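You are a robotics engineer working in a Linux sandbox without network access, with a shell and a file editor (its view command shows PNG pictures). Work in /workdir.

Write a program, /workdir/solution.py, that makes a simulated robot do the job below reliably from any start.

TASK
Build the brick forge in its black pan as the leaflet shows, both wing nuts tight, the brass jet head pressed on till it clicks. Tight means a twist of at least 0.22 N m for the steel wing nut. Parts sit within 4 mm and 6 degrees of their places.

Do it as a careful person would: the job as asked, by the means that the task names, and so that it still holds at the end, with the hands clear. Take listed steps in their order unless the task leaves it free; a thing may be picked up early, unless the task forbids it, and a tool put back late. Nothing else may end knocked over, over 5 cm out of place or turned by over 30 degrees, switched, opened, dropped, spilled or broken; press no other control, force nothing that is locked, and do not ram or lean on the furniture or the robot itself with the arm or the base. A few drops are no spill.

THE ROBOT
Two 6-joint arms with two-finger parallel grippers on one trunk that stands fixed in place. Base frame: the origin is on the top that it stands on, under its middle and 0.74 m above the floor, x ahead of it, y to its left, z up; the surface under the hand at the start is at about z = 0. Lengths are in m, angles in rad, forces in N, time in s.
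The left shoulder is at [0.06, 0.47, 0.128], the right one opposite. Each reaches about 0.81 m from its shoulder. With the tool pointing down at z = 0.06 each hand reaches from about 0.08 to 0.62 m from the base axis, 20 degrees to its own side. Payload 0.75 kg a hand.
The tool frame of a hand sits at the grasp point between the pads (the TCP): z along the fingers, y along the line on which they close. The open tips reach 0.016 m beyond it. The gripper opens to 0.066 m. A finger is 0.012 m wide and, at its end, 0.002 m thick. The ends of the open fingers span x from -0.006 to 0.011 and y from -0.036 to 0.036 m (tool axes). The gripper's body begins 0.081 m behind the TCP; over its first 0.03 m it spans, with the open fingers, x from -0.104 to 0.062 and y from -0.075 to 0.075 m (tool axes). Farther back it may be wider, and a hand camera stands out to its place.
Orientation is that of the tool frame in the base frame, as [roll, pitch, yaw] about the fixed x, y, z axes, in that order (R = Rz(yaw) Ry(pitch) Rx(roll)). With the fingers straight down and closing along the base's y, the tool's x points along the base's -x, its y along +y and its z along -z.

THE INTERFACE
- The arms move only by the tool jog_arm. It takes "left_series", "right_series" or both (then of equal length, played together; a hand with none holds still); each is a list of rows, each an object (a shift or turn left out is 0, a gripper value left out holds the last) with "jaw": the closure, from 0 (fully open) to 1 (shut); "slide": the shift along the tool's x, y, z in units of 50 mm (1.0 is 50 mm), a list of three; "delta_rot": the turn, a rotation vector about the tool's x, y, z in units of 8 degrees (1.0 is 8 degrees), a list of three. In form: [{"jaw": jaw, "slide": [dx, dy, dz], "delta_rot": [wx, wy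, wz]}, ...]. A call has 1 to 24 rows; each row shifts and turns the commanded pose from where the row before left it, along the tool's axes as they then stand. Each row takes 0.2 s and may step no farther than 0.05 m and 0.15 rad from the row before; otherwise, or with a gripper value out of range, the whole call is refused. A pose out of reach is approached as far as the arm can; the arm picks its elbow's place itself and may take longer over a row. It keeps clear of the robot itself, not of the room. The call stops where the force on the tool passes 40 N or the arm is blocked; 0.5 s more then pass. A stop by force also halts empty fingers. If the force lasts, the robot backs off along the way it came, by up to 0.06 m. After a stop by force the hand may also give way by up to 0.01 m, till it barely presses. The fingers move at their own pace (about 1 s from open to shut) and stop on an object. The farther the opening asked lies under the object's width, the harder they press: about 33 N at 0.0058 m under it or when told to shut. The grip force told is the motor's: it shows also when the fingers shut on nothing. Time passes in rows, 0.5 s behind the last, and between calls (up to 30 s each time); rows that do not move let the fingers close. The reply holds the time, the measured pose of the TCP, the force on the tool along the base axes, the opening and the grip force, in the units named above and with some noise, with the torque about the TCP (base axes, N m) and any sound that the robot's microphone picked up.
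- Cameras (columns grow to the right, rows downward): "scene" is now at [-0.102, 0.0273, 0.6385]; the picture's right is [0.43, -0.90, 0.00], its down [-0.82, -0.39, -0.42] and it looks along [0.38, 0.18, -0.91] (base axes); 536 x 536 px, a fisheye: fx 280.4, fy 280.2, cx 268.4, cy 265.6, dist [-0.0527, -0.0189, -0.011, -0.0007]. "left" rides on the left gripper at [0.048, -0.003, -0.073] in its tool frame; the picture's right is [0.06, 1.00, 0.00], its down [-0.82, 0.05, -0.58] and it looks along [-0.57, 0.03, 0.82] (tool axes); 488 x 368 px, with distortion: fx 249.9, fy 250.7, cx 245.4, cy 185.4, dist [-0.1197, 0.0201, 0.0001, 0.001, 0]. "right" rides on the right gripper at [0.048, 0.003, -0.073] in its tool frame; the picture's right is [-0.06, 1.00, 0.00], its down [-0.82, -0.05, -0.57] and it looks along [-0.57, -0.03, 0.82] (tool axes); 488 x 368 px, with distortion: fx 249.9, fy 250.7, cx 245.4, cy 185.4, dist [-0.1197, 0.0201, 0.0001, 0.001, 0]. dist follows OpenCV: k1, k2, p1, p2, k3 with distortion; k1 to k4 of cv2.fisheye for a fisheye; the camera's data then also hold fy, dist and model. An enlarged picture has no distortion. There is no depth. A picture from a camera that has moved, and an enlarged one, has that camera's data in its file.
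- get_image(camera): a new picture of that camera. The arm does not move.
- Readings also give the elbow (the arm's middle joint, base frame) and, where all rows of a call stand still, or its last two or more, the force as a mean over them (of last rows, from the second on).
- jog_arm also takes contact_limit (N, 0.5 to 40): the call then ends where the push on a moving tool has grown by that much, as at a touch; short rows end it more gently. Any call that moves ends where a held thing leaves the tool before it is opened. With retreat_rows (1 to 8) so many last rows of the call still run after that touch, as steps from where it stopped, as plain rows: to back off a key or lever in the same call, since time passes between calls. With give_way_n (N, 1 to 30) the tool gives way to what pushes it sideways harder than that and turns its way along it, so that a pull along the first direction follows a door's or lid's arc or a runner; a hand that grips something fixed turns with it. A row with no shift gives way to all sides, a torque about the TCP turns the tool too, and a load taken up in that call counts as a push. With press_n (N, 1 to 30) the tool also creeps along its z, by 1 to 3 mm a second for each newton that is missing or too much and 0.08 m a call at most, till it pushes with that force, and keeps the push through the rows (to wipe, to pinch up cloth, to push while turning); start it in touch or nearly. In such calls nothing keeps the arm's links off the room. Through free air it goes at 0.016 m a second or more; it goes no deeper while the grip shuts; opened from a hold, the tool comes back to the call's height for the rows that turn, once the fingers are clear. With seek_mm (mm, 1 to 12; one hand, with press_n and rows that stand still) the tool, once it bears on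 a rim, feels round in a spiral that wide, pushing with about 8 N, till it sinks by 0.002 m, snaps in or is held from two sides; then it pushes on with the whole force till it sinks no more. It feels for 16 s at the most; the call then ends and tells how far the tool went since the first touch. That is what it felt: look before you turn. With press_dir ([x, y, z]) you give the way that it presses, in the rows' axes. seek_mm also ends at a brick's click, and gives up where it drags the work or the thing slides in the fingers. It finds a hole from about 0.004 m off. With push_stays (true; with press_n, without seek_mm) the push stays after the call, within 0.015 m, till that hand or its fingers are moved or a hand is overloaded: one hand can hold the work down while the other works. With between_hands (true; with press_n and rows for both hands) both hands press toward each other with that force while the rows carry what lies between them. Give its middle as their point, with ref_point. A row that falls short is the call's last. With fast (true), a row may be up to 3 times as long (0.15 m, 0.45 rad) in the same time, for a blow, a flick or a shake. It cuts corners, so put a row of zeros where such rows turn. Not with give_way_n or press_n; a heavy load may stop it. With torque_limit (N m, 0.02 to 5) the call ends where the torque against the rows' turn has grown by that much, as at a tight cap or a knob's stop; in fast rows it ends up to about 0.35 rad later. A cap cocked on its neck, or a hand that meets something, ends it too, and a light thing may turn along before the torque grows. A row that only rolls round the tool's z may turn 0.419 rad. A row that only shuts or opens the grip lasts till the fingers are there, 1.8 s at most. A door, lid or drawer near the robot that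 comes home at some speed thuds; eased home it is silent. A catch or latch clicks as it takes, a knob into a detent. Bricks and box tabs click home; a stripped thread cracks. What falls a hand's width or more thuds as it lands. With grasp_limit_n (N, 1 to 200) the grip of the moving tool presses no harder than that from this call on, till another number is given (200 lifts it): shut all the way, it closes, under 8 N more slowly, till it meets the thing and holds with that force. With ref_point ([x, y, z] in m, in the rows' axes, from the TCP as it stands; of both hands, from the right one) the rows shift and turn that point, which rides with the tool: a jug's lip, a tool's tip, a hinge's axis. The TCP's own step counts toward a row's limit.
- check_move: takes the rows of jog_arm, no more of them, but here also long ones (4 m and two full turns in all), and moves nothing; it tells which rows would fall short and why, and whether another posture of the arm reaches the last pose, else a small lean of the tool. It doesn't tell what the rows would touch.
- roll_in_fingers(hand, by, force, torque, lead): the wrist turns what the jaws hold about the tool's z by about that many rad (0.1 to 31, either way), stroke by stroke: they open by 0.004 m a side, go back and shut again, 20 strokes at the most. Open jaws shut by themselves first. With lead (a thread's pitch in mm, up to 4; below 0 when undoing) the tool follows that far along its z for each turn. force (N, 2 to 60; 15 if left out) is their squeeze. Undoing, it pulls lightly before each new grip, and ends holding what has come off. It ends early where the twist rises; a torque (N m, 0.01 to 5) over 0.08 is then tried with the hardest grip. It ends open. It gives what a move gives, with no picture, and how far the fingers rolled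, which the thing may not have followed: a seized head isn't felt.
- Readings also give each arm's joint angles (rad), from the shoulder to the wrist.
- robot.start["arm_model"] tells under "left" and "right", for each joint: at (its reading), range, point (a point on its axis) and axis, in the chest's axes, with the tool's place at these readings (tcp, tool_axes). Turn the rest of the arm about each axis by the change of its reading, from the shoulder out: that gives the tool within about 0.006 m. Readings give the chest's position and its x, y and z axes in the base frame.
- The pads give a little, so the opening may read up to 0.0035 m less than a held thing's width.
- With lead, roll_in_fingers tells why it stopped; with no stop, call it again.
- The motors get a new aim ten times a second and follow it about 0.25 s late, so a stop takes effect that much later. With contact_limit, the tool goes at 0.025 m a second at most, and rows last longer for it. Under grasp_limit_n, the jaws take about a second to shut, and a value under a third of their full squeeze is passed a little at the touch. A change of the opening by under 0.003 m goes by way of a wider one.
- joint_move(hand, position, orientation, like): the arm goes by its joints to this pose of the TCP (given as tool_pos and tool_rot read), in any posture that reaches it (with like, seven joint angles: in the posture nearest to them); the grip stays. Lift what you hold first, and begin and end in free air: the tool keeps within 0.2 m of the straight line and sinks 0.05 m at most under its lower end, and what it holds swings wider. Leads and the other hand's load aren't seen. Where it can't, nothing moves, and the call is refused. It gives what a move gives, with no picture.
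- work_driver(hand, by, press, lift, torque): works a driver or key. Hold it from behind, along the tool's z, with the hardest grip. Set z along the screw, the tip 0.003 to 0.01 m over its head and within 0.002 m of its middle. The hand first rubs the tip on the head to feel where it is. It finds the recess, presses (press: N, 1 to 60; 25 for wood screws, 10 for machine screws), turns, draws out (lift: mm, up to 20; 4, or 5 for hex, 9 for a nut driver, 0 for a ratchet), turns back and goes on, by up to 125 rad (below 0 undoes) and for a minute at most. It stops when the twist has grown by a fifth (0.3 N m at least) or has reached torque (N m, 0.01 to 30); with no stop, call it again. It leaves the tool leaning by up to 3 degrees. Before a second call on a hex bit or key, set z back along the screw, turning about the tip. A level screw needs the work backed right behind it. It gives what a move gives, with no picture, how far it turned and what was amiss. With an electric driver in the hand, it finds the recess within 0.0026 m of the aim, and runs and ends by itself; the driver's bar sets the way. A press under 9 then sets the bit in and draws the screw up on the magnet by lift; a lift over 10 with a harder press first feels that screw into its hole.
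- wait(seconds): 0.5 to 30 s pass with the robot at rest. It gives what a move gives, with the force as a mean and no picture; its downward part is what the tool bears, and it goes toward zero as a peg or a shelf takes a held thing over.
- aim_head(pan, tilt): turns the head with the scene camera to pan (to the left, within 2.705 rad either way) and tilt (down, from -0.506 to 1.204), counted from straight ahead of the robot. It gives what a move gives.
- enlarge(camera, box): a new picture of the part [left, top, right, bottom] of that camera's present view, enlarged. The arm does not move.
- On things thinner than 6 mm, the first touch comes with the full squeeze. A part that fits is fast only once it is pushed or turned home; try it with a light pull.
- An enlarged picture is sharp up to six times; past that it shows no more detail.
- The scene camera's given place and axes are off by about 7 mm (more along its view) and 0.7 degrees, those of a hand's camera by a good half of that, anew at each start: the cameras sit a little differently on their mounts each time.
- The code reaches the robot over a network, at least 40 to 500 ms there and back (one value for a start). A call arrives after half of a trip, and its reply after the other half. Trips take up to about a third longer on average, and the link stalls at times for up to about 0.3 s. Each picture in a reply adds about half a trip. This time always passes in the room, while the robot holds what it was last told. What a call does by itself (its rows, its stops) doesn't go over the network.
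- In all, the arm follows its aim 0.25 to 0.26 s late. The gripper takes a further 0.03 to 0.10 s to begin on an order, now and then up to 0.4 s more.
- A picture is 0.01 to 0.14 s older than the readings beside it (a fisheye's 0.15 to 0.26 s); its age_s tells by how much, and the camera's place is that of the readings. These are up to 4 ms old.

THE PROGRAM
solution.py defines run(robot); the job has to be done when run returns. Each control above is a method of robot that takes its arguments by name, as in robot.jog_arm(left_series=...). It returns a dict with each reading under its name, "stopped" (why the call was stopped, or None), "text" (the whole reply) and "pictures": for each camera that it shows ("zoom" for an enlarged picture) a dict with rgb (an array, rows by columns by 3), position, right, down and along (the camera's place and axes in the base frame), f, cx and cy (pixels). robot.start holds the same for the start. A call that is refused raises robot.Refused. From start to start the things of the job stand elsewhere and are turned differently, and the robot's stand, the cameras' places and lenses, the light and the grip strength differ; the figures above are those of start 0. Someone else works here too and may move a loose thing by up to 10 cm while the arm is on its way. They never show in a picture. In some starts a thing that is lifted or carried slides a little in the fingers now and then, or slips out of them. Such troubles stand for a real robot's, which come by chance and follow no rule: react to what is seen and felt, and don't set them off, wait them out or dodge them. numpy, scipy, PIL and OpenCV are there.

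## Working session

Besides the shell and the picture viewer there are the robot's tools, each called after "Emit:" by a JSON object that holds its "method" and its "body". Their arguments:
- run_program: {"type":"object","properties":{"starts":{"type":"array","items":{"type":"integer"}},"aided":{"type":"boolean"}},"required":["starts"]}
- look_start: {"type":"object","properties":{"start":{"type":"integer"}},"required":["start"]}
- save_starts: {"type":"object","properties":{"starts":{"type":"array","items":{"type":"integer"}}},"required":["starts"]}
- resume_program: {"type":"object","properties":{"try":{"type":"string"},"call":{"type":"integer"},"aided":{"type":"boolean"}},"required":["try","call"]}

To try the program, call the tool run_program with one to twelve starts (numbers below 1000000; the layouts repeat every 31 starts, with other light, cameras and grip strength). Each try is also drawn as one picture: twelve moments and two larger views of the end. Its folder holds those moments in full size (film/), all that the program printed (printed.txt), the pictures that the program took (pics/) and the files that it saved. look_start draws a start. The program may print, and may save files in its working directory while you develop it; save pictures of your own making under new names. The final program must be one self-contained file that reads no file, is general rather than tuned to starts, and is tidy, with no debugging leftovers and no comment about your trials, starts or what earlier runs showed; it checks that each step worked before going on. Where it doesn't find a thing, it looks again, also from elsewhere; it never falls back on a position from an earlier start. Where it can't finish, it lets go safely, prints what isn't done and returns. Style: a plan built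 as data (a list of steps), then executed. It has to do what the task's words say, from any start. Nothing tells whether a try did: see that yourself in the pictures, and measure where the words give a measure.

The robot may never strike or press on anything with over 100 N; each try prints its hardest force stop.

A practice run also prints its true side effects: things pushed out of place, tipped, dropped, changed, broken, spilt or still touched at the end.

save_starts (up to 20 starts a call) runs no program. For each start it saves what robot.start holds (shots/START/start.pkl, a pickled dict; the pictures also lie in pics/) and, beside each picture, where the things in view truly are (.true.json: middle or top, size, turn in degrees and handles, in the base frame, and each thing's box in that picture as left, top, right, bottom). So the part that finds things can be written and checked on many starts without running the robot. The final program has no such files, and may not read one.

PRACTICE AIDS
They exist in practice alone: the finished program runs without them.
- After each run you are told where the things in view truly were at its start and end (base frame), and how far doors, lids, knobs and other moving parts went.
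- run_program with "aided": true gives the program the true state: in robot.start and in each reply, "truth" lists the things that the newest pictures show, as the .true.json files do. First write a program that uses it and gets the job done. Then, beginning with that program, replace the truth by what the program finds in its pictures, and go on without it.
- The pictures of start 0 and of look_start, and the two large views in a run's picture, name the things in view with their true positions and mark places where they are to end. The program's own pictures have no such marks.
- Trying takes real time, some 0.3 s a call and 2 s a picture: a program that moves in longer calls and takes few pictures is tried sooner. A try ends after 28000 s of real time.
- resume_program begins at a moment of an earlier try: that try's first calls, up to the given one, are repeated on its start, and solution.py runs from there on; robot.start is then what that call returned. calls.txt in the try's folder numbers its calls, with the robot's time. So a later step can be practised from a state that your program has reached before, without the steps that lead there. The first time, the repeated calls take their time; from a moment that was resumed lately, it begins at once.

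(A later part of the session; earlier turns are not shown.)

```bash
cd /workdir; cat src/p7*.py
```

```text
# ---------------------------------------------------------------- looking

HOVER = 0.06
AROUND = np.array([X, Y, Z, -X, -Y, -Z])
PARKED = {side: tool_pose(p + (0.22, 0.04 * np.sign(p[1]), 0.19), np.sign(p[1]) * 0.18) for side, p in SHOULDERS.items()}
# Where a hand searches from: its distance from the shoulder, and its bearing, yaw and lean toward the middle (degrees).
LOOKOUTS = [[(0.52, 28, 85, 20)], [(0.25, 0, 0, 0), (0.44, 10, 70, 0), (0.44, 40, 20, 0), (0.3, 70, 100, 0)]]
SIGHTED = spread(np.array([5, 5, 0.2]), np.array([0.1, 0.1, 6]))
NUDGED = spread(np.array([3, 3, 0.2]), np.array([0.1, 0.1, 3]))
PROPPED = spread(3, 7)
SLIDE = spread(np.array([4, 0.2, 4]), np.array([0.7, 5, 1.0]))
YAWS = {kind: np.arange(*degrees) * DEG for kind, degrees in dict(
    brick=(0, 180, 7.5), fallen=(0, 360, 10), tube=(0, 1), jet=(0, 1), pan=(-30, 31, 5), leaflet=(-30, 31, 3)).items()}


class Eyes:
    """Keeps the belief about the world up to date."""

    def __init__(self, robot):
        self.robot, self.world = robot, World(robot)
        self.arms, self.lens = self.world.arms, robot.start['pictures']['scene']
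        self.frames = {side: (0, 0, *np.shape(robot.start['pictures'][side]['rgb'])[1::-1]) for side in self.arms}
        self.placed, self.begun = [], False

    def loose(self):
        return [name for name in self.world.poses if name not in self.placed and name not in self.world.holder]

    def missing(self):
        return [name for name in PARTS if name not in self.world.poses]

    def scene_view(self, points, least=90):
        """An enlarged picture of the scene camera that holds these points."""
        lens, Q = self.lens, apply(inv(self.world.at('scene')), points)
        angle = np.arctan2(np.hypot(Q[:, 0], Q[:, 1]), Q[:, 2])
        radius = lens['f'] * angle * np.polyval(np.r_[lens['dist'][::-1], 1], angle ** 2)
        pixels = unit(Q[:, :2]) * radius[:, None] + (lens['cx'], lens['cy'])
        middle, half = (pixels.max(0) + pixels.min(0)) / 2, max(np.ptp(pixels, axis=0).max() + 12, least) / 2
        return self.world.picture('scene', np.r_[middle - half, middle + half])

    def table_views(self):
        return [self.scene_view(np.array(list(itertools.product(xs, ys, (0, 0.09)))))
                for xs in ((0.27, 0.68), (-0.04, 0.3)) for ys in ((0.14, 0.59), (-0.25, 0.25), (-0.59, -0.14))]

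    def hand_view(self, side):
        return self.world.picture(side, self.frames[side])

    def outline(self, names):
        return np.vstack([apply(self.world.at(name), solid.edges[0]) for name in names for solid in SHAPES[PARTS[name]]])

    def study(self, view, names):
        """Measures the named parts in a view; returns the fits of those that show."""
        fits = {name: self.world.measure(view, name) for name in names}
        return {name: fit for name, fit in fits.items() if fit}

    def weigh(self, name, views):
        """Measures a part in the views, in the order that suits them all best.  Above zero: it is there."""
        before, results = self.world.belief(), []
        for order in itertools.permutations(views):
            self.world.believe(before)
            fits = [fit for view in order for fit in self.study(view, [name]).values()]
            results.append((sum(fit.count * (fit.share - 0.5) for fit in fits), self.world.belief()))
            if all(fit.share > 0.7 for fit in fits):
                break
        score, belief = max(results, key=lambda row: row[0])
        self.world.believe(belief)
        return score

    def look(self, side, name, also=()):
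        """Looks at a part with this hand's camera and the scene camera.  Tells whether it is where expected."""
        views = [self.hand_view(side), self.scene_view(self.outline([name, *also]))]
        for view in views:
            self.study(view, [other for other in self.placed if other != name])
        return self.weigh(name, views) > 0

    def expect(self, side, name):
        """Looks at a loose part.  If it is not there, it is sought nearby."""
        if not self.look(side, name):
            around = apply(self.world.at(name), 0.12 * AROUND)
            self.world.forget(name)
            self.find([name], [self.hand_view(side), self.scene_view(around)])
            raise Trouble(f'the {name} is not where it should be')

    def vacated(self, names):
        """Those of the named things in whose place the scene camera sees the bare table."""
        if not names:
            return []
        clues = Clues(self.scene_view(self.outline(names)), self.world.scene('scene', names))
        gone = [name for name in names if clues.vacant(self.world.at(name), PARTS[name])]
        return gone if len(names) == 1 else [name for name in gone if self.vacated([name])]

    def candidates(self, kind, sources):
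        """Yields poses at which the colours suggest a thing of this kind, whether it lies askew there, and the source.

        Once the job has begun, a part may also have fallen over or onto other things.
        """
        upset = self.begun and kind in ASKEW
        grounds = [[(self.world.at('pan'), HOLDER[:1])] if 'pan' in self.world.poses else []] + [self.world.part_solids()[1:]] * upset
        terrains = [Terrain(ground, 0) for ground in grounds]
        for number, rest in enumerate(RESTS[kind] + ASKEW[kind] if upset else RESTS[kind][:1]):
            yaws = YAWS['fallen'] if number else YAWS.get(kind, YAWS['brick'])
            for heaped, terrain in enumerate(terrains):
                found = [(*sighting, clues) for clues in sources for sighting in clues.sightings(kind, rest, terrain, yaws)]
                found = [row for row in found if not heaped or row[1][2, 3] > rest[2, 3] + 0.007]
                for _, T, clues in sorted(found, key=lambda row: -row[0])[:8]:
                    yield T, heaped or number >= len(RESTS[kind]), clues

    def find(self, names, views):
        """Searches the views for things whose place is not known."""
        world = self.world
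        for view in views:
            view.T = world.at(view.camera)
        sources = [Clues(view, world.scene(view.camera)) for view in views] if names else []
        for name in names:
            kind, best = PARTS[name], (1.0 if name == 'leaflet' else 1.28, None, None, None)
            for T, askew, clues in self.candidates(kind, sources):
                doubt = level(SIGHTED, T) + askew * PROPPED
                world.put(name, T, doubt)
                fit = world.measure(clues.view, name, need=np.inf)
                world.forget(name)
                if fit and fit.share > 0.5:
                    seen = T @ twist(fit.motion)
                    against = min([other.support(seen, kind) for other in sources if other.view.camera != clues.view.camera] + [0])
                    score = fit.share + clues.support(seen, kind) + against - 0.1 * askew
                    resting = planar(*seen[:2, 3], heading(seen @ inv(T)), T[2, 3]) @ pose(T[:3, :3])
                    best = max(best, (score, seen if askew else resting, doubt, clues.view), key=lambda row: row[0])
                if best[0] > 1.8:
                    break
            _, T, doubt, view = best
            if view:
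                world.put(name, T, doubt)
                world.measure(view, name)
                for clues in sources:
                    clues.view.T = world.at(clues.view.camera)
                    clues.add(world.at(name), SHAPES[kind])


# ---------------------------------------------------------------- moving

MARGINS = 0.032, 0.022, 0.015, 0.01     # a route keeps the widest of these that the arm's reach allows


class Mover(Eyes):
    """Moves the hands, with what they hold, by the belief about the world."""

    def obstacles(self, but=()):
        return self.world.part_solids(but) + ([(self.world.at('pan'), SHED)] if 'pan' in self.world.poses else [])

    def held(self, side):
        return [name for name, holder in self.world.holder.items() if holder == side]

    def carried_points(self, side):
        return np.vstack([finger_points(self.arms[side].opening), PALM_SKIN]
                         + [apply(self.world.poses[name], SKINS[PARTS[name]]) for name in self.held(side)])

    def follow(self, side, Ts, **options):
        stopped = self.arms[side].follow(self.world.joints(side, Ts), **options)
        if stopped:
            raise Trouble(f'the {side} arm was {stopped}')

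    def move(self, side, goal, step, **options):
        self.follow(side, line(self.world.tool(side), eased(side, goal), step), **options)

    def travel(self, side, goal):
        """Takes the hand, and what it holds, over and around everything to the tool pose goal."""
        arm = self.arms[side]
        arm.sync()
        if not within_reach(side, self.world.tool(side)):
            arm.follow([arm.q.clip(LIMITS[0] + 0.08, LIMITS[1] - 0.08)])
        held, start = self.held(side), self.world.tool(side)
        obstacles = self.obstacles(held) + self.world.hand_solids(OTHER[side])
        for room in MARGINS:
            found = list(routes(side, start, eased(side, goal), self.carried_points(side), Terrain(obstacles, 0.8 * room), room,
                                cruise=0.15 if room > 0.02 and not held else 0))
            if found:
                break
        else:
            raise Trouble(f'no way for the {side} hand')
        up, across, down = found[-1]
        stride = 1 if held else int(room / 0.01)
        for leg in (up, across[::-stride][::-1], down):
            if np.abs(leg[-1] - self.world.tool(side)).max() > 0.004 or len(leg) > 2:
                self.follow(side, leg)

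    def park(self, side):
        if np.linalg.norm(self.world.tool(side)[:3, 3] - PARKED[side][:3, 3]) > 0.06:
            self.travel(side, PARKED[side])

    def foot(self, side):
        """Points in the tool's frame that matter most when the hand goes down: the held part's foot, or the fingertips."""
        for name in self.held(side):
            x, y, _ = SHAPES[PARTS[name]][0].half
            return apply(self.world.poses[name], [(a * x, b * y, 0) for a in (-0.8, 0.8) for b in (-0.8, 0.8)])
        return np.array([(x, y, 0.01) for x in (-0.02, 0.02) for y in (-0.02, 0.02)])

    def miss(self, side, goal):
        """How far the foot is from its place at the tool pose goal; height counts less."""
        foot = self.foot(side)
        return np.linalg.norm((apply(goal, foot) - apply(self.world.tool(side), foot)) * (1, 1, 0.3), axis=1).max()

    def nudge(self, side, goal, free=True):
        """A short move of the foot toward goal with the least travel of the joints, sparing the sticky shoulder."""
        arm, T, frames = self.arms[side], self.world.tool(side), self.world.links(side)[0]
        here, there = apply(T, self.foot(side)), apply(goal, self.foot(side))
        weights = np.r_[np.tile((0.5, 0.5, 0.3), 4), np.full(3, 0.06)]
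        A = weights[:, None] * np.vstack([screws(frames, p)[:3] for p in here] + [screws(frames, 0 * Z)[3:]])
        b = weights * np.r_[(there - here).ravel(), rotvec(goal[:3, :3] @ T[:3, :3].T)]
        damping = np.full(6, 0.02 ** 2)
        change = np.linalg.solve(A.T @ A + np.diag(damping), A.T @ b)
        if -0.3 * DEG < change[1] * arm.way[1] < 0 or change[1] < 0 and arm.overloaded():
            damping[1] = 1e3
            change = np.linalg.solve(A.T @ A + np.diag(damping), A.T @ b)
        rows = int(np.abs(there - here).max() / 0.003) + 1
        stopped = arm.follow(np.linspace(arm.q, arm.q + change, rows + 1)[1:], free)
        if stopped:
            raise Trouble(f'the {side} arm was {stopped}')

    def bring(self, side, goal, tolerance, tries=8):
        """Moves the tool straight to goal and corrects it until the foot is there."""
        goal = eased(side, goal)
        if np.abs(goal - self.world.tool(side)).max() > 0.012:
            self.move(side, goal, 0.01)
        for _ in range(tries):
            if self.miss(side, goal) < tolerance:
                return
            self.nudge(side, goal)

    def look_from(self, side, p, yaw, lean=0.0):
        """A picture of the hand's camera from high over the table, or None where the hand cannot get there."""
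        self.park(OTHER[side])
        goal = tool_pose(p, yaw, lean)
        if not within_reach(side, goal) or clearance(goal[None], self.carried_points(side), self.obstacles())[0] < 0.025:
            return None
        self.travel(side, goal)
        return self.hand_view(side)

    def calibrate(self, side):
        """Learns the errors of an arm and its camera from looks at the pan."""
        centre = self.world.at('pan')[:3, 3]
        bearing = np.arctan2(*(centre - SHOULDERS[side])[1::-1])
        for swing, lean in ((-70, 0), (0, 15), (70, 0)):
            yaw = bearing + swing * DEG
            view = self.look_from(side, centre - rot(bearing * Z) @ X * 0.09 - rot(yaw * Z) @ X * 0.07 + 0.2 * Z, yaw, lean * DEG)
            if view:
                self.study(view, self.placed)

    def survey(self):
        """Looks over the whole table, with the hands out of the way, for whatever is missing or has moved."""
        for side in self.arms:
            self.park(side)
        for name in self.vacated(self.loose()):
            self.world.forget(name)
        if self.missing():
            views = self.table_views()
            self.find([name for name in self.missing() if name == 'pan'], views)
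            self.find(self.missing(), views)

    def search(self):
        """Looks for what is still missing with the hands' cameras."""
        for lookouts in LOOKOUTS:
            for side, shoulder in SHOULDERS.items():
                for distance, bearing, yaw, lean in lookouts:
                    inward = -np.sign(shoulder[1]) * DEG
                    p = shoulder * (1, 1, 0) + rot(inward * bearing * Z) @ X * distance + 0.21 * Z
                    view = self.look_from(side, p, inward * yaw, lean * DEG) if self.missing() else None
                    if view:
                        self.study(view, self.placed)
                        self.find(self.missing(), [view])


# ---------------------------------------------------------------- picking and setting down

# The pads take a part that lies in the pose rest across the y there, with the TCP at this height and at one of these
# shifts along x.  A fallen part is then turned about that y into its rest with the number righted.
Grip = namedtuple('Grip', 'width height shifts rest righted', defaults=((0,), np.eye(4), None))
# Mass, whether the part is round where it is gripped, the number of turns that leave it the same, and its grips.
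Kind = namedtuple('Kind', 'mass round symmetry grips')
KINDS = dict(
    tile=Kind(0.39, False, 2, [Grip(0.052, 0.026)]),
    back=Kind(0.3, False, 2, [Grip(0.032, 0.075)]),
    wall=Kind(0.35, False, 2, [Grip(0.032, 0.075, (0, -0.008, -0.016))]),
    door=Kind(0.25, False, 2, [Grip(0.032, 0.06), Grip(0.032, 0.045, (0,), RESTS['door'][1], 0),
                               Grip(0.055, 0.023, (0,), RESTS['door'][2], 1)]),
< truncated lines 283-396 >
...cost)]
        terrain = Terrain(obstacles, 0.8 * MARGINS[-1]) if tasks else None
        for task in sorted(tasks, key=lambda task: task.cost)[:12]:
            hand = np.vstack([finger_points(task.opening), PALM_SKIN])
            trips = ((free @ task.tool, eased(task.side, base @ task.lead @ task.place @ task.tool),
                      np.vstack([finger_points(grip.width), PALM_SKIN, apply(inv(task.tool), SKINS[step.kind])])),
                     (PARKED[task.side], eased(task.side, source @ task.tool @ shift(z=-HOVER)), hand))
            if all(any(routes(task.side, *trip, terrain, MARGINS[-1])) for trip in trips) \
                    and not any(self.barred(task.side, T @ task.tool) for T in (source, base @ task.place)):
                return task
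        return None

    def spots(self, name, rest, near, count):
        """Poses for a part in the attitude rest on roomy spots of the table, those near the given point first."""
        kind, pan = PARTS[name], self.world.at('pan')
        grid = np.mgrid[0.11:0.56:0.03, -0.36:0.37:0.03, 0:np.pi * (2 if attitude(kind, rest) else 1):np.pi / 4].reshape(3, -1).T
        Ts = pose(rot(grid[:, 2:] * Z), grid * (1, 1, 0)) @ rest
        room = clearance(Ts, SKINS[kind][::3], self.obstacles([name]) + [(pan @ shift(z=-0.02), SHAPES['pan'][:1])], 0.05)
        cost, found = np.where(room > 0.015, np.linalg.norm(grid[:, :2] - near[:2], axis=1) - 4 * room, np.inf), []
        while len(found) < count and np.isfinite(cost.min()):
            k = cost.argmin()
            found.append(Ts[k])
            cost += np.where(np.arange(len(grid)) == k, np.inf, 0.05 * (np.abs(grid - grid[k]).max(1) < 0.07))
        return found

    def detour(self, name, onward, righting=False):
        """The best Task that sets the part down elsewhere on the table; its cost includes onward(its new pose)."""
        source, obstacles, best = self.world.at(name), self.obstacles([name]), []
        for step in self.table_steps(name, source, righting):
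            tasks, middles = [], [self.spots(name, step.place, np.array([0.2, 0.2 * p[1]]), 16) for p in SHOULDERS.values()]
            if np.isfinite(min(costs.min() for costs, _ in self.taking(step, name, source, obstacles).values())):
                for T in itertools.chain(*zip(*middles)):
                    cost = onward(T)
                    task = self.choose(step._replace(place=inv(self.world.at('pan')) @ T), name, source) if np.isfinite(cost) else None
                    tasks += [task._replace(cost=task.cost + cost)] if task else []
                    if len(tasks) == 6:
                        break
            best += tasks
        return cheapest(best)

    def aside(self, name, ghosts=()):
        """The Task that takes a part to where it is easy to pick up again and leaves the ghosts room, or None."""
        obstacles = self.obstacles([name]) + list(ghosts)
        return self.detour(name, lambda T: self.access(name, T, obstacles))

    def preliminary(self, step, name):
        """The Task that has to come first where the step cannot be done, or not well, with the part as it lies."""
        source, obstacles = self.world.at(name), self.obstacles([name])

        def onward(T):
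            if attitude(step.kind, T):
                return self.access(name, T, obstacles, righting=True) + 1
            return getattr(self.choose(step, name, T), 'cost', np.inf) + 0.3

        if np.isfinite(self.access(name, source, obstacles)):
            return attitude(step.kind, source) and self.detour(name, onward, righting=True) or self.detour(name, onward)
        return cheapest(self.aside(other) for other in self.loose() if other != name and PARTS[other] in KINDS
                        and np.isfinite(self.access(name, source, self.obstacles([name, other]))))

    def fetch(self, step):
        """Picks up a part for the step.  First it may be set down elsewhere or righted, or a neighbour be moved out of the way."""
        for rounds in range(6):
            names = [name for name in self.loose() if PARTS[name] == step.kind]
            direct = cheapest(self.choose(step, name, self.world.at(name)) for name in names)
            if direct and (rounds or direct.cost < 1.6):
                return self.pick(direct)
            task = cheapest([direct] + [self.preliminary(step, name) for name in names])
            if not task:
                break
            if task is direct:
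                return self.pick(direct)
            self.set_down(self.pick(task))
        raise Trouble(f'no {step.kind} can be reached' if names else f'no {step.kind} is in sight')

    def unsteadiness(self, name, T):
        """The doubt about a part that was last seen at T: it may lie askew unless it stands on the bare table."""
        kind = PARTS[name]
        propped = clearance(T[None], SKINS[kind], [(self.world.at('pan'), HOLDER)])[0] < 0.005
        return PROPPED if propped or T[2, 3] > 0.005 or tilt(T) > 3 * DEG else NUDGED

    def pick(self, task):
        world, name, side = self.world, task.name, task.side
        arm, spec = self.arms[side], KINDS[PARTS[name]]
        self.tried.append(task)
        self.widths[name] = task.grip.width
        self.park(OTHER[side])
        arm.grip(task.opening)
        self.travel(side, world.at(name) @ task.tool @ shift(z=-HOVER))
        world.loosen(name, self.unsteadiness(name, world.at(name)))
        self.expect(side, name)
        for other in self.vacated([other for other in self.loose() if other != name]):
            raise Trouble(f'the {other} has been moved')
        for back, tolerance in ((0.035, 0.0015), (0, 0.001)):
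            self.bring(side, world.at(name) @ task.tool @ shift(z=-back), tolerance)
            fit = self.study(self.hand_view(side), [name]).get(name)
            if not fit or fit.share < 0.55:
                self.expect(side, name)
        self.close_on(name, side)
        self.slide_out(task)
        arm.load = spec.mass
        self.move(side, shift(z=0.015) @ world.tool(side), 0.005)
        self.check_hold(task)
        return task

    def slide_out(self, task):
        """Draws a gripped part along the table until nothing is over it."""
        for beyond in (0.004, 0.01, 0.016, 0.022):
            source = self.world.at(task.name)
            way = (self.drawn_out(task.name, source) - source)[:3, 3]
            if not way.any():
                return
            self.move(task.side, pose(p=way + beyond * unit(way)) @ self.world.tool(task.side), 0.003, free=False)
            self.check_hold(task)
        raise Trouble(f'the {task.name} is stuck under the pan')

    def close_on(self, name, side):
        arm = self.arms[side]
        arm.grip(0)
        arm.rest()
        if not self.grips(name, side):
            self.world.forget(name)
            raise Trouble(f'the fingers did not close on the {name}')
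        self.world.hand_over(name, side)
        self.world.loosen(name, spread(1.2, 1.0))

    def grips(self, name, side):
        return -0.005 < self.arms[side].opening - self.widths[name] < 0.003

    def check_hold(self, task, also=()):
        """Measures anew how the part sits between the pads."""
        name, A = task.name, adjoint(inv(self.world.poses[task.name]))
        self.world.loosen(name, A @ SLIDE @ A.T + spread(0, 3 * Z) * KINDS[PARTS[name]].round)
        if not self.grips(name, task.side) or not self.look(task.side, name, also):
            raise Trouble(f'the {name} does not sit in the hand as it did')

    def see_in_hand(self, name, side):
        """Finds out how a part sits between the pads after it has slid or swung far."""
        world, held, found = self.world, self.world.poses[name], []
        views = [self.hand_view(side), self.scene_view(apply(world.tool(side), 0.1 * AROUND))]
        A = adjoint(inv(held))
        world.loosen(name, A @ SLIDE @ A.T)
        for angle, slid in itertools.product(np.arange(-72, 73, 12) * DEG, (0, 0.01)):
            world.poses[name] = turn(Y, angle) @ pose(p=-slid * held[:3, 2]) @ held
            fits = [world.measure(view, name, need=np.inf) for view in views]
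            found.append((sum(fit.count * (fit.share - 0.5) for fit in fits if fit), world.poses[name]))
        score, best = max(found, key=lambda row: row[0])
        world.poses[name] = best if score > 0 else held
        for view in views if score > 0 else ():
            self.study(view, [name])

    def tool_for(self, task, by=np.eye(4)):
        """The tool pose that has the held part at its place, moved by a motion in the frame of its base."""
        return self.world.at(task.base) @ by @ task.place @ inv(self.world.poses[task.name])

    def offset(self, task):
        """The shift of the part's middle from its place, and the turn, in the axes of the place."""
        middle = shift(*SHAPES[PARTS[task.name]][0].middle)
        error = untwist(inv(self.world.at(task.base) @ task.place @ middle) @ self.world.at(task.name) @ middle)
        return error[:3], error[3:] * (1, 1, KINDS[PARTS[task.name]].symmetry == 2)

    def lower(self, task, press=0.002):
        """Carries the held part over its place, lines it up and lets it down until it bears."""
        side = task.side
        self.travel(side, self.tool_for(task, task.lead))
        self.check_hold(task, ['pan'])
        self.bring(side, self.tool_for(task, task.lead), 0.002)
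        for aim in AIMS:
            self.bring(side, self.tool_for(task, shift(z=task.touch + 0.01)), 0.001)
            if not self.look(side, task.name, ['pan']):
                self.check_hold(task, ['pan'])
            self.bring(side, self.tool_for(task, shift(*aim, task.touch + 0.004)), 0.0006)
            self.move(side, self.tool_for(task, shift(*aim, -press)), 0.003, free=False)
            if self.offset(task)[0][2] > 0.0015:
                self.move(side, self.tool_for(task, shift(*aim, -press - 0.003)), 0.003, free=False)
                self.check_hold(task, ['pan'])
            if self.offset(task)[0][2] < 0.0025:
                return
        raise Trouble(f'the {task.name} does not go down into its place')

    def let_go(self, name, side, opening):
        self.world.hand_over(name, None)
        self.arms[side].unload()
        self.arms[side].grip(opening)

    def release(self, name, side):
        self.let_go(name, side, self.widths[name] + 0.008)
        self.arms[side].rest()
        self.world.loosen(name, spread(2, 2))
        self.move(side, self.world.tool(side) @ shift(z=-0.05), 0.008)

    def set_down(self, task):
        """Puts a held part on a spot of the table."""
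        self.travel(task.side, self.tool_for(task, task.lead))
        self.check_hold(task)
        self.bring(task.side, self.tool_for(task, shift(z=0.005)), 0.002)
        self.move(task.side, self.tool_for(task, shift(z=-0.003)), 0.002, free=False)
        self.release(task.name, task.side)
        self.world.seat(task.name, task.base, task.spot, self.unsteadiness(task.name, self.world.at(task.base) @ task.spot))
        self.expect(task.side, task.name)

    def sits(self, task):
        shifted, turned = self.offset(task)
        return np.linalg.norm(shifted[:2]) < 0.0037 and shifted[2] < 0.003 and np.linalg.norm(turned) < 5 * DEG

    def confirm(self, task):
        """Looks whether the part that was let go sits in its place."""
        if not self.look(task.side, task.name, ['pan']) or not self.sits(task):
            raise Trouble(f'the {task.name} is not seen in its place')

    def arrived(self, step):
        """The Task of a part that has come to sit in the step's place although the attempt broke off, or None."""
        world, task = self.world, self.tried[-1]
        goal = world.at(step.base) @ step.place
        if PARTS[task.name] != step.kind or task.name in world.poses and np.linalg.norm((world.at(task.name) - goal)[:3, 3]) > 0.04:
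            return None
        view = self.scene_view(np.vstack([self.outline(['pan']), apply(goal, SKINS[step.kind])]))
        self.study(view, self.placed)
        before, found = world.belief(), []
        for yaw in np.arange(0, 180, 20) * DEG if step.kind == 'nut' else (0, np.pi):
            world.believe(before)
            world.seat(task.name, step.base, step.place @ turn(Z, yaw), PROPPED)
            fit = world.measure(view, task.name)
            found.append((fit.share if fit else 0, world.belief()))
        share, belief = max(found, key=lambda row: row[0])
        world.believe(belief if share > 0.65 else before)
        if share > 0.65:
            yaw = heading(inv(goal) @ world.at(task.name))
            task = task._replace(base=step.base, place=step.place @ turn(Z, yaw if step.kind == 'nut' else yaw - wrap(yaw, np.pi)))
            return task if self.sits(task) else None
        return None

    def recover(self):
        """After a trouble: frees the hands safely and looks again."""
        for side, arm in self.arms.items():
            arm.rest()
            for name in self.held(side):
                if name in self.placed:
                    self.let_go(name, side, OPEN)
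                elif self.grips(name, side):
                    self.put_away(name, side)
                else:
                    self.world.forget(name)
                    arm.load = 0
            if np.linalg.norm(self.world.tool(side)[:3, 3] - PARKED[side][:3, 3]) > 0.06:
                arm.grip(min(arm.opening + 0.008, OPEN))
                back = eased(side, self.world.tool(side) @ shift(z=-0.04))
                if within_reach(side, back):
                    self.move(side, back, 0.008)
        self.survey()

    def put_away(self, name, side):
        """Sets a held part down: straight down if it is just over the table, else on the nearest spot that suits the hand."""
        self.see_in_hand(name, side)
        kind, now, tool = PARTS[name], self.world.at(name), inv(self.world.poses[name])
        height = apply(now, SKINS[kind])[:, 2].min()
        goal = shift(z=-height) @ now @ tool
        if height > 0.02:
            rest = RESTS[kind][attitude(kind, now)]
            lean = unit(np.cross(now[2, :3], rest[2, :3])) * np.arccos(min(now[2, :3] @ rest[2, :3], 1))
            for share, T, yaw in itertools.product((0, 0.5, 1), self.spots(name, rest, now[:3, 3], 80), (0, np.pi)):
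                goal = pose(p=T[:3, 3] * (1, 1, 0)) @ turn(Z, yaw) @ lying(kind, pose(T[:3, :3] @ rot(share * lean))) @ tool
                if self.rate(side, np.array([goal, shift(z=0.02) @ goal]), self.widths[name] + 0.02, self.obstacles([name])).max() < 0.5:
                    break
            else:
                raise Trouble(f'no room for the {name}')
            self.travel(side, shift(z=0.02) @ goal)
            self.bring(side, shift(z=0.005) @ goal, 0.002)
        self.move(side, shift(z=-0.003) @ goal, 0.002, free=False)
        self.release(name, side)
        self.world.forget(name)
```

```bash
cd /workdir; head -c 29000 src/p8*.py
```

```text
# ---------------------------------------------------------------- the steps

NUT_START_Z, NUT_SEAT_Z = ROD_Z - 0.0045, ROOF_Z + STRAP_Z + 0.0015
RUN_DOWN = 33.5     # turn from the start of the thread that leaves a nut just over the strap
STROKE_END = 2.6    # of the last joint, either way
CAUGHT = 6.5        # N of pull that a nut withstands only on its thread
TIGHT = 0.6         # N m as read; this includes the joint's own friction
DOOR_Z = 0.055


def make_room(job, step):
    """Moves away the parts that the growing forge would wall in."""
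    bare = job.obstacles([name for name in job.loose() if PARTS[name] in KINDS])
    ghosts, frames = [], dict(pan=job.world.at('pan'))
    for later in (later for later in PLAN if later.lead is not None):
        for name in (name for name in job.loose() if PARTS[name] == later.kind):
            now, then = (job.access(name, job.world.at(name), obstacles) for obstacles in (bare, bare + ghosts))
            task = job.aside(name, ghosts) if then > max(now + 0.5, 1.6) else None
            if task:
                job.set_down(job.pick(task))
        frames[later.kind] = frames[later.base] @ later.place
        ghosts.append((frames[later.kind], SHAPES[later.kind]))


def set_in(job, step):
    """Lets a part down into its place."""
    task = job.fetch(step)
    job.lower(task)
    job.release(task.name, task.side)
    job.confirm(task)
    return task


def start_nut(job, step):
    """Sets a nut on its rod and gives it its first turn; a light pull tells that the thread has caught."""
    task = job.fetch(step)
    side, arm = task.side, job.arms[task.side]
    task = task._replace(place=task.place @ turn(Z, job.world.joints(side, job.tool_for(task))[5] + STROKE_END))
    job.travel(side, job.tool_for(task, task.lead))
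    for press in (0.003, 0.005, 0.007):
        job.bring(side, job.tool_for(task, shift(z=task.touch + 0.01)), 0.001)
        job.check_hold(task, ['pan'])
        job.bring(side, job.tool_for(task, shift(z=task.touch + 0.003)), 0.0006)
        job.move(side, job.tool_for(task, shift(z=-press)), 0.002, free=False)
        if arm.roll(2 * STROKE_END, 0.23):
            raise Trouble(f'the {task.name} does not turn')
        before = job.world.tool(side)
        for lift in (0.003, 0.005, 0.007):
            job.move(side, shift(z=lift) @ before, 0.002, free=False)
            if arm.force[2] < -CAUGHT:
                job.let_go(task.name, side, OPEN)
                return task
        job.move(side, shift(z=0.015) @ before, 0.003)
        arm.roll(-2 * STROKE_END)
    raise Trouble(f'the thread of the {task.name} does not catch')


def nut_task(job, step):
    """The task by which a nut came onto the step's rod."""
    return next(task for task in job.done if task and np.allclose(task.place[:2, 3], step.place[:2, 3]))


def turn_nut(job, task, angle, doubt=3):
    """Notes that a nut has been screwed down by this angle, give or take doubt (degrees)."""
    yaw = heading(inv(job.world.at('pan')) @ job.world.at(task.name)) - angle
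    job.turned[task.name] = job.turned.get(task.name, 2 * STROKE_END) + angle
    height = max(NUT_START_Z - PITCH * job.turned[task.name] / (2 * np.pi), NUT_SEAT_Z)
    job.world.seat(task.name, 'pan', planar(*task.place[:2, 3], yaw, height), spread(np.array([0.4, 0.4, 1]), np.array([1, 1, doubt])))


def see_wings(job, task):
    """Looks how far a nut has truly followed the fingers."""
    view, found = job.hand_view(task.side), []
    job.world.loosen('roof', spread(0.5, 0.4))
    job.study(view, ['pan', 'roof'])
    for ahead in np.arange(-90, 90, 22.5) * DEG:
        turn_nut(job, task, ahead, 8)
        fit = job.world.measure(view, task.name, need=np.inf)
        found += [(fit.share, ahead - fit.motion[5])] if fit else []
        turn_nut(job, task, -ahead)
    share, ahead = max(found, default=(0, 0))
    if share < 0.6:
        raise Trouble(f'the {task.name} is not seen on its rod')
    turn_nut(job, task, ahead)
    job.study(view, [task.name])


def regrip_nut(job, task):
    """Brings the open hand to a nut on its rod, turned well back, and shuts it on the hub."""
    world, side, arm = job.world, task.side, job.arms[task.side]

    def grasp():
        goals = world.at(task.name) @ turn(Z, np.array([0, np.pi])) @ tool_pose(KINDS['nut'].grips[0].height * Z)
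        return goals[np.argmin(np.abs(world.joints(side, goals)[:, 5] + 1.3))]

    turn_nut(job, task, 0)
    if np.linalg.norm((world.tool(side) - grasp())[:3, 3]) > 0.01:
        job.park(OTHER[side])
        arm.grip(OPEN)
        job.travel(side, grasp() @ shift(z=-0.035))
        see_wings(job, task)
        job.bring(side, world.tool(side) @ shift(*(inv(world.tool(side)) @ grasp())[:3, 3]), 0.003)
    if arm.roll(world.joints(side, grasp())[5] - arm.q[5]):
        raise Trouble('the open hand met something')
    job.bring(side, grasp(), 0.001, 4)
    arm.grip(0)
    if not job.grips(task.name, side):
        raise Trouble(f'the fingers did not close on the hub of the {task.name}')


def screw(job, task, enough):
    """Screws a nut down by half turns, until it has made enough turns or is tight.  Tells whether it is tight."""
    arm = job.arms[task.side]
    for stroke in range(20):
        regrip_nut(job, task)
        start, far = arm.q[5], job.turned[task.name] + np.pi < RUN_DOWN + 1
        end = min(start + np.pi, 2.9)
        met = arm.roll(end - start, 0.27 if far else 0.14, torque_limit=0.2 if far else 0.12)
        for _ in range(60 if met else 0):
            if abs(arm.torque[2]) > TIGHT or arm.q[5] > end - 0.02:
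                break
            arm.roll(0.1 if abs(arm.torque[2]) < 0.35 else 0.035, 0.04)
        tight, slipped = abs(arm.torque[2]) > TIGHT, not job.grips(task.name, task.side)
        turn_nut(job, task, arm.q[5] - start)
        if met:
            arm.roll(-0.15)
        arm.grip(OPEN)
        if met or slipped or stroke % 4 == 0:
            see_wings(job, task)
        if tight or job.turned[task.name] > enough:
            return tight
    raise Trouble(f'the {task.name} does not get tight')


def run_down(job, step):
    """Runs a nut down to just over the strap.  Tightened alone, it would lever the roof up."""
    task = nut_task(job, step)
    if screw(job, task, RUN_DOWN - np.pi / 2):
        raise Trouble(f'the {task.name} binds above the strap')
    return task


def tighten(job, step):
    """Screws a nut down until it withstands the twist TIGHT, and looks whether it bears on the strap."""
    task = nut_task(job, step)._replace(place=step.place)
    screw(job, task, np.inf)
    job.move(task.side, shift(z=0.035) @ job.world.tool(task.side), 0.01)
    job.world.loosen(task.name, spread(np.array([0, 0, 3]), 0))
    if job.look(task.side, task.name, ['pan']) and job.offset(task)[0][2] > 0.003:
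        raise Trouble(f'the {task.name} binds above the strap')
    return task


def press_on(job, step):
    """Sets the jet head on the tube and presses until it clicks."""
    task = job.fetch(step)
    side, arm = task.side, job.arms[task.side]
    arm.clicked = False
    job.lower(task)
    seat = job.tool_for(task)
    for depth in np.arange(0.006, 0.04, 0.003):
        if arm.clicked or arm.force[2] > 32:
            break
        job.follow(side, (shift(z=-depth) @ seat)[None], free=False)
    arm.unload()
    if not arm.clicked:
        raise Trouble('the jet head did not click')
    job.release(task.name, task.side)
    return task


def lean_in(job, step):
    """Stands the door in its slot against the outer rim, leaning away from the roof so that the fingers have room."""
    task = job.fetch(step._replace(place=DOOR_LEANING))
    job.lower(task)
    job.move(task.side, job.tool_for(task, shift(-0.006, 0, -0.001)), 0.002, free=False)
    job.release(task.name, task.side)
    job.world.loosen(task.name, spread(2, 6))
    if not job.look(task.side, task.name, ['pan']):
        raise Trouble('the door is not seen in its slot')


def stand_door(job, step):
    """Leans the door into its slot and pushes its top toward the walls with the shut fingers."""
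    world = job.world
    if 'door' not in world.poses or np.linalg.norm((inv(world.at('pan')) @ world.at('door') - step.place)[:3, 3]) > 0.006 \
            or tilt(world.at('door')) > 14 * DEG:
        lean_in(job, step)
    leaning = job.tried[-1]
    task, side = leaning._replace(place=planar(*step.place[:2, 3], heading(leaning.place), FLOOR_Z)), leaning.side
    R = (world.at('pan') @ leaning.place @ leaning.tool)[:3, :3]

    def tips(p):
        return pose(R, p) @ shift(-0.003, 0, -0.016)

    top = apply(world.at('door'), DOOR_Z * Z)
    job.arms[side].grip(0)
    if np.linalg.norm(world.tool(side)[:3, 3] - top) > 0.1:
        job.travel(side, tips(top) @ shift(z=-0.04))
        job.look(side, 'door', ['pan'])
    job.bring(side, tips(top + 0.006 * Z), 0.001)
    job.move(side, tips(top - 0.003 * Z), 0.003, free=False)
    job.move(side, tips(apply(world.at('pan') @ task.place, (DOOR_Z - 0.008) * Z)), 0.002, free=False)
    job.move(side, world.tool(side) @ shift(z=-0.05), 0.008)
    job.arms[side].grip(OPEN)
    world.loosen('door', spread(2, np.array([10, 1, 2])))
    job.look(side, 'door', ['pan'])
    job.park(side)
    job.confirm(task)
    return task


DOOR_LEAN = 17 * DEG
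DOOR_LEANING = shift(-0.129 + 0.01 * np.tan(DOOR_LEAN), 0, FLOOR_Z) @ turn(Y, -DOOR_LEAN) @ planar(0.016, 0, np.pi / 2)
UPRIGHT = np.zeros(1)

PLAN = [
    Step('make room around the pan', make_room),
    Step('lay the hearth tile', set_in, 'tile', 'pan', planar(-0.0165, 0, 0, FLOOR_Z), shift(z=0.028), 0.008),
    Step('stand the back wall', set_in, 'back', 'pan', planar(0.0755, 0, np.pi / 2, FLOOR_Z), shift(z=0.04), 0.016),
    Step('stand the right wall', set_in, 'wall', 'pan', shift(-0.0165, -0.0475, FLOOR_Z), shift(-0.012, 0, 0.04), 0.016),
    Step('stand the left wall', set_in, 'wall', 'pan', shift(-0.0165, 0.0475, FLOOR_Z), shift(-0.012, 0, 0.04), 0.016),
    Step('lay the roof on', set_in, 'roof', 'pan', shift(z=ROOF_Z), shift(z=0.035), 0.016),
    Step('start the left wing nut', start_nut, 'nut', 'pan', shift(0, ROD_Y, NUT_START_Z), shift(z=0.02), 0.0045, UPRIGHT),
    Step('run the left wing nut down', run_down, 'nut', 'pan', shift(0, ROD_Y, NUT_SEAT_Z)),
    Step('start the right wing nut', start_nut, 'nut', 'pan', shift(0, -ROD_Y, NUT_START_Z), shift(z=0.02), 0.0045, UPRIGHT),
    Step('run the right wing nut down', run_down, 'nut', 'pan', shift(0, -ROD_Y, NUT_SEAT_Z)),
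    Step('tighten the right wing nut', tighten, 'nut', 'pan', shift(0, -ROD_Y, NUT_SEAT_Z)),
    Step('tighten the left wing nut', tighten, 'nut', 'pan', shift(0, ROD_Y, NUT_SEAT_Z)),
    Step('tighten the right wing nut again', tighten, 'nut', 'pan', shift(0, -ROD_Y, NUT_SEAT_Z)),
    Step('put the burner tube in', set_in, 'tube', 'roof', shift(z=COLLAR_Z - FLANGE_Z), shift(z=0.07), 0.052),
    Step('press the jet head on', press_on, 'jet', 'tube', shift(z=TUBE_Z - 0.015), shift(z=0.04), 0.015),
    Step('stand the door in its slot', stand_door, 'door', 'pan', planar(-0.1125, 0, np.pi / 2, FLOOR_Z), shift(-0.008, 0, 0.03), 0.01),
]
ATTEMPTS = 6


def prepare(job):
    """Finds everything and learns the errors of both arms."""
    job.robot.aim_head(pan=0, tilt=1.1)
    job.world.head = view_pose(job.robot.get_image(camera='scene')['pictures']['scene'])
    job.survey()
    if 'pan' in job.missing():
        job.search()
    if 'pan' in job.missing():
        raise Trouble('the pan is not in sight')
    job.placed.append('pan')
    for side in ('right', 'left'):
        job.calibrate(side)
    job.search()
    job.begun = True


def carry_out(job, step):
    """Does one step, with fresh looks and other grasps after a trouble."""
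    job.tried = []
    for attempt in range(ATTEMPTS):
        try:
            if attempt:
                job.recover()
            task = job.arrived(step) if job.tried else None
            if not task:
                if step.lead is not None and not any(PARTS[name] == step.kind for name in job.loose()):
                    job.survey()
                    job.search()
                task = step.action(job, step)
        except (Trouble, job.robot.Refused) as trouble:
            print(f'{step.title}: {trouble}')
        else:
            job.done.append(task)
            job.placed += [task.name] if task and task.name not in job.placed else []
            return
    raise Trouble(f'could not {step.title}')


def run(robot):
    job = Job(robot)
    try:
        prepare(job)
        for step in PLAN:
            carry_out(job, step)
        for side in job.arms:
            job.park(side)
        print('The forge is built.')
    except (Trouble, robot.Refused) as trouble:
        print(f'Stopped: {trouble}.  Not done:', ', '.join(step.title for step in PLAN[len(job.done):]))
        try:
            job.recover()
        except (Trouble, robot.Refused) as trouble:
            print(f'The hands are not clear: {trouble}')
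```

```bash
cd /workdir; sed -n 272,400p src/p7_job.py
```

```text
# The pads take a part that lies in the pose rest across the y there, with the TCP at this height and at one of these
# shifts along x.  A fallen part is then turned about that y into its rest with the number righted.
Grip = namedtuple('Grip', 'width height shifts rest righted', defaults=((0,), np.eye(4), None))
# Mass, whether the part is round where it is gripped, the number of turns that leave it the same, and its grips.
Kind = namedtuple('Kind', 'mass round symmetry grips')
KINDS = dict(
    tile=Kind(0.39, False, 2, [Grip(0.052, 0.026)]),
    back=Kind(0.3, False, 2, [Grip(0.032, 0.075)]),
    wall=Kind(0.35, False, 2, [Grip(0.032, 0.075, (0, -0.008, -0.016))]),
    door=Kind(0.25, False, 2, [Grip(0.032, 0.06), Grip(0.032, 0.045, (0,), RESTS['door'][1], 0),
                               Grip(0.055, 0.023, (0,), RESTS['door'][2], 1)]),
    roof=Kind(0.6, True, 2, [Grip(0.0284, 0.049)]),
    nut=Kind(0.03, False, 2, [Grip(2 * HUB_R, 0.0195), Grip(0.047, 0.022, (0,), turn(Z, np.pi / 2))]
             + [Grip(0.047, 0, (0,), shift(-0.011) @ rest, 0) for rest in RESTS['nut'][1:]]),
    tube=Kind(0.1, True, 12, [Grip(0.021, 0.097), Grip(0.021, 0.0145, (0,), shift(-0.03) @ RESTS['tube'][1], 0)]),
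    jet=Kind(0.1, True, 12, [Grip(0.03, 0.024), Grip(0.03, 0.015, (0,), RESTS['jet'][1], 0)]))
LEANS = np.array([0, 10, 20, 27, 34, 41, 48, -15, -27, -34]) * DEG
TIPPING = np.array([34, 41, 48, 55, -34, -41, -48, -55]) * DEG
AIMS = (0, 0), (0, 0), (0.002, 0), (-0.002, 0), (0, 0.002), (0, -0.002)     # tried in turn where a part meets a rim

# A part of this kind goes to the pose place in the frame of the part base.  It comes by way of lead @ place,
# and would first meet a rim at the height touch over its place.  The hand may lean by the angles leans.
Step = namedtuple('Step', 'title action kind base place lead touch leans grip', defaults=(None,) * 5 + (LEANS, 0))
# One way to do a step: the part, the hand, its opening and its pose in the part's frame.  The place is one of
# the poses that look the same as the step's own, spot.
Task = namedtuple('Task', 'cost name side opening tool base place lead touch spot grip', defaults=(None,) * 2)


def cheapest(tasks):
    return min(filter(None, tasks), key=lambda task: task.cost, default=None)


class Job(Mover):
    """Picks parts up and sets them down."""

    def __init__(self, robot):
        super().__init__(robot)
        self.done, self.tried = [], []      # the tasks of the steps done, and those begun for the present one
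        self.turned = {}                    # how far each nut has been turned on its rod
        self.widths = {}                    # of each part between the pads, as it was last picked up

    def grasps(self, step):
        """Tool poses in the part's frame that keep the hand over the table at the step's place, and their costs."""
        spec, grip = KINDS[step.kind], KINDS[step.kind].grips[step.grip]
        yaws, tools, costs = np.arange(0, 360, 30 if spec.round and not step.grip else 180) * DEG, [], []
        ends = self.world.at(step.base) @ step.place @ turn(Z, np.array([0, np.pi]))
        for yaw, lean, dx in itertools.product(yaws, step.leans, grip.shifts):
            height = max(grip.height, 0.001 - apply(tool_pose(0 * Z, 0, lean), FINGER_SKINS[1])[:, 2].min())
            tool = inv(grip.rest) @ turn(Z, yaw) @ tool_pose((dx * np.sign(lean), 0, height), 0, lean)
            if over_table(ends @ tool, grip.width).any():
                tools.append(tool)
                costs.append(abs(lean) + (lean < 0) * 0.5 + (lean > 0.8) * 0.2 - 15 * dx + 0.3 * bool(step.grip))
        return np.array(tools), np.array(costs)

    def rate(self, side, Ts, opening, obstacles):
        """Cost of standing at each tool pose: it grows near obstacles and limits, and is infinite at them."""
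        q, cost = backward(side, Ts), np.full(len(Ts), np.inf)
        k = np.flatnonzero(within_reach(side, Ts) & over_table(Ts, opening))
        if len(k):
            gap = np.minimum(clearance(Ts[k], finger_points(opening), obstacles, 0.01),
                             clearance(Ts[k], PALM_SKIN, obstacles, 0.016) - 0.006)
            cost[k] = (np.where(gap < 0.001, np.inf, np.maximum(0.01 - gap, 0) * 150)
                       + np.maximum(0.75 - q[k, 2], 0) * 3 + np.maximum(np.abs(q[k, 5]) - 2.5, 0))
        return cost

    def drawn_out(self, name, source):
        """Where a part at source has to be slid to before it can be lifted: out from under the pan's plate."""
        plate, points = (self.world.at('pan'), SHAPES['pan'][:1]), SKINS[PARTS[name]]
        low = points[apply(source, points)[:, 2] < FLOOR_Z - 0.001]
        over = Terrain([plate], 0.006)
        if apply(source, points)[:, 2].min() > 0.012 or Terrain([plate], 0.003).headroom(source, low) > -0.003:
            return source
        others = [(T, [solid for solid in solids if solid is not plate[1][0]]) for T, solids in self.obstacles([name])]
        best = np.inf, source
        for angle in np.arange(0, 360, 15) * DEG:
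            Ts = pose(p=np.outer(np.arange(1, 26) * 0.004, rot(angle * Z) @ X)) @ source
            clear = np.flatnonzero(over.headroom(Ts, low) > -0.003)
            if len(clear):
                gap = clearance(Ts[:clear[0] + 1], points, others, 0.01)
                best = min(best, (0.004 * clear[0] - 4 * gap.min() - 4 * gap[-1], Ts[clear[0]]), key=lambda row: row[0])
        return best[1]

    def taking(self, step, name, source, obstacles):
        """For each hand, the cost of each grasp of the part at the pose source, and the opening to come with."""
        (tools, costs), free, found = self.grasps(step), self.drawn_out(name, source), {}
        openings = np.minimum(KINDS[step.kind].grips[step.grip].width + np.array([0.02, 0.008]), OPEN)
        for side in self.arms:
            stops = [source @ tools, eased(side, source @ tools @ shift(z=-HOVER))] + [free @ tools] * (free is not source)
            rates = np.max([[self.rate(side, Ts, opening, obstacles) for opening in openings] for Ts in stops], 0) + [[0], [0.5]]
            rates += strain(side, backward(side, free @ tools), KINDS[step.kind].mass)
            again = sum(np.abs(tools - old.tool).max((1, 2)) < 0.2 for old in self.tried if (old.name, old.side) == (name, side))
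            found[side] = costs + rates.min(0) + 0.25 * again, openings[rates.argmin(0)]
        return found

    def table_steps(self, name, source, righting=False):
        """For each grip that suits a part at the pose source, a Step that sets it down at the origin, as it lay or righted."""
        kind, number = PARTS[name], attitude(PARTS[name], source)
        return [Step('', None, kind, 'pan', RESTS[kind][grip.righted if righting else number], shift(z=0.02), 0.0,
                     TIPPING if righting else LEANS, k)
                for k, grip in enumerate(KINDS[kind].grips) if attitude(kind, grip.rest) == number]

    def access(self, name, source, obstacles, righting=False):
        """Cost of the easiest grasp of the part at the pose source."""
        return min((costs.min() for step in self.table_steps(name, source, righting)
                    for costs, _ in self.taking(step, name, source, obstacles).values()), default=np.inf)

    def barred(self, side, T):
        """Whether the robot would not let the hand come to the tool pose T, so near to its own body."""
        hand = np.vstack([finger_points(OPEN), PALM_SKIN])
        return (clearance(T[None], hand, [(np.eye(4), TRUNK)], 0.06)[0] < 0.05
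                and self.arms[side].barred(self.world.joints(side, np.array([PARKED[side], eased(side, T @ shift(z=-HOVER)), T]))))

    def choose(self, step, name, source):
        """The best Task that takes the part from the pose source to the step's place, or None."""
        spec, base, tools, tasks = KINDS[step.kind], self.world.at(step.base), self.grasps(step)[0], []
        obstacles, free, grip = self.obstacles([name]), self.drawn_out(name, source), spec.grips[step.grip]
        for side, (costs, openings) in self.taking(step, name, source, obstacles).items():
            k = np.flatnonzero(np.isfinite(costs))
            for i in range(spec.symmetry if len(k) else 0):
                place = step.place @ turn(Z, 2 * np.pi * i / spec.symmetry)
                there, before = base @ place @ tools[k], eased(side, base @ step.lead @ place @ tools[k])
                total = costs[k] + strain(side, backward(side, there), spec.mass) + np.max(
                    [self.rate(side, Ts, grip.width + 0.008, obstacles) for Ts in (there, before, eased(side, there @ shift(z=-0.04)))], 0)
                tasks += [Task(cost, name, side, openings[j], tools[j], step.base, place, step.lead, step.touch, step.place, grip)
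                          for cost, j in zip(total, k) if np.isfinite(cost)]
        terrain = Terrain(obstacles, 0.8 * MARGINS[-1]) if tasks else None
        for task in sorted(tasks, key=lambda task: task.cost)[:12]:
            hand = np.vstack([finger_points(task.opening), PALM_SKIN])
            trips = ((free @ task.tool, eased(task.side, base @ task.lead @ task.place @ task.tool),
```

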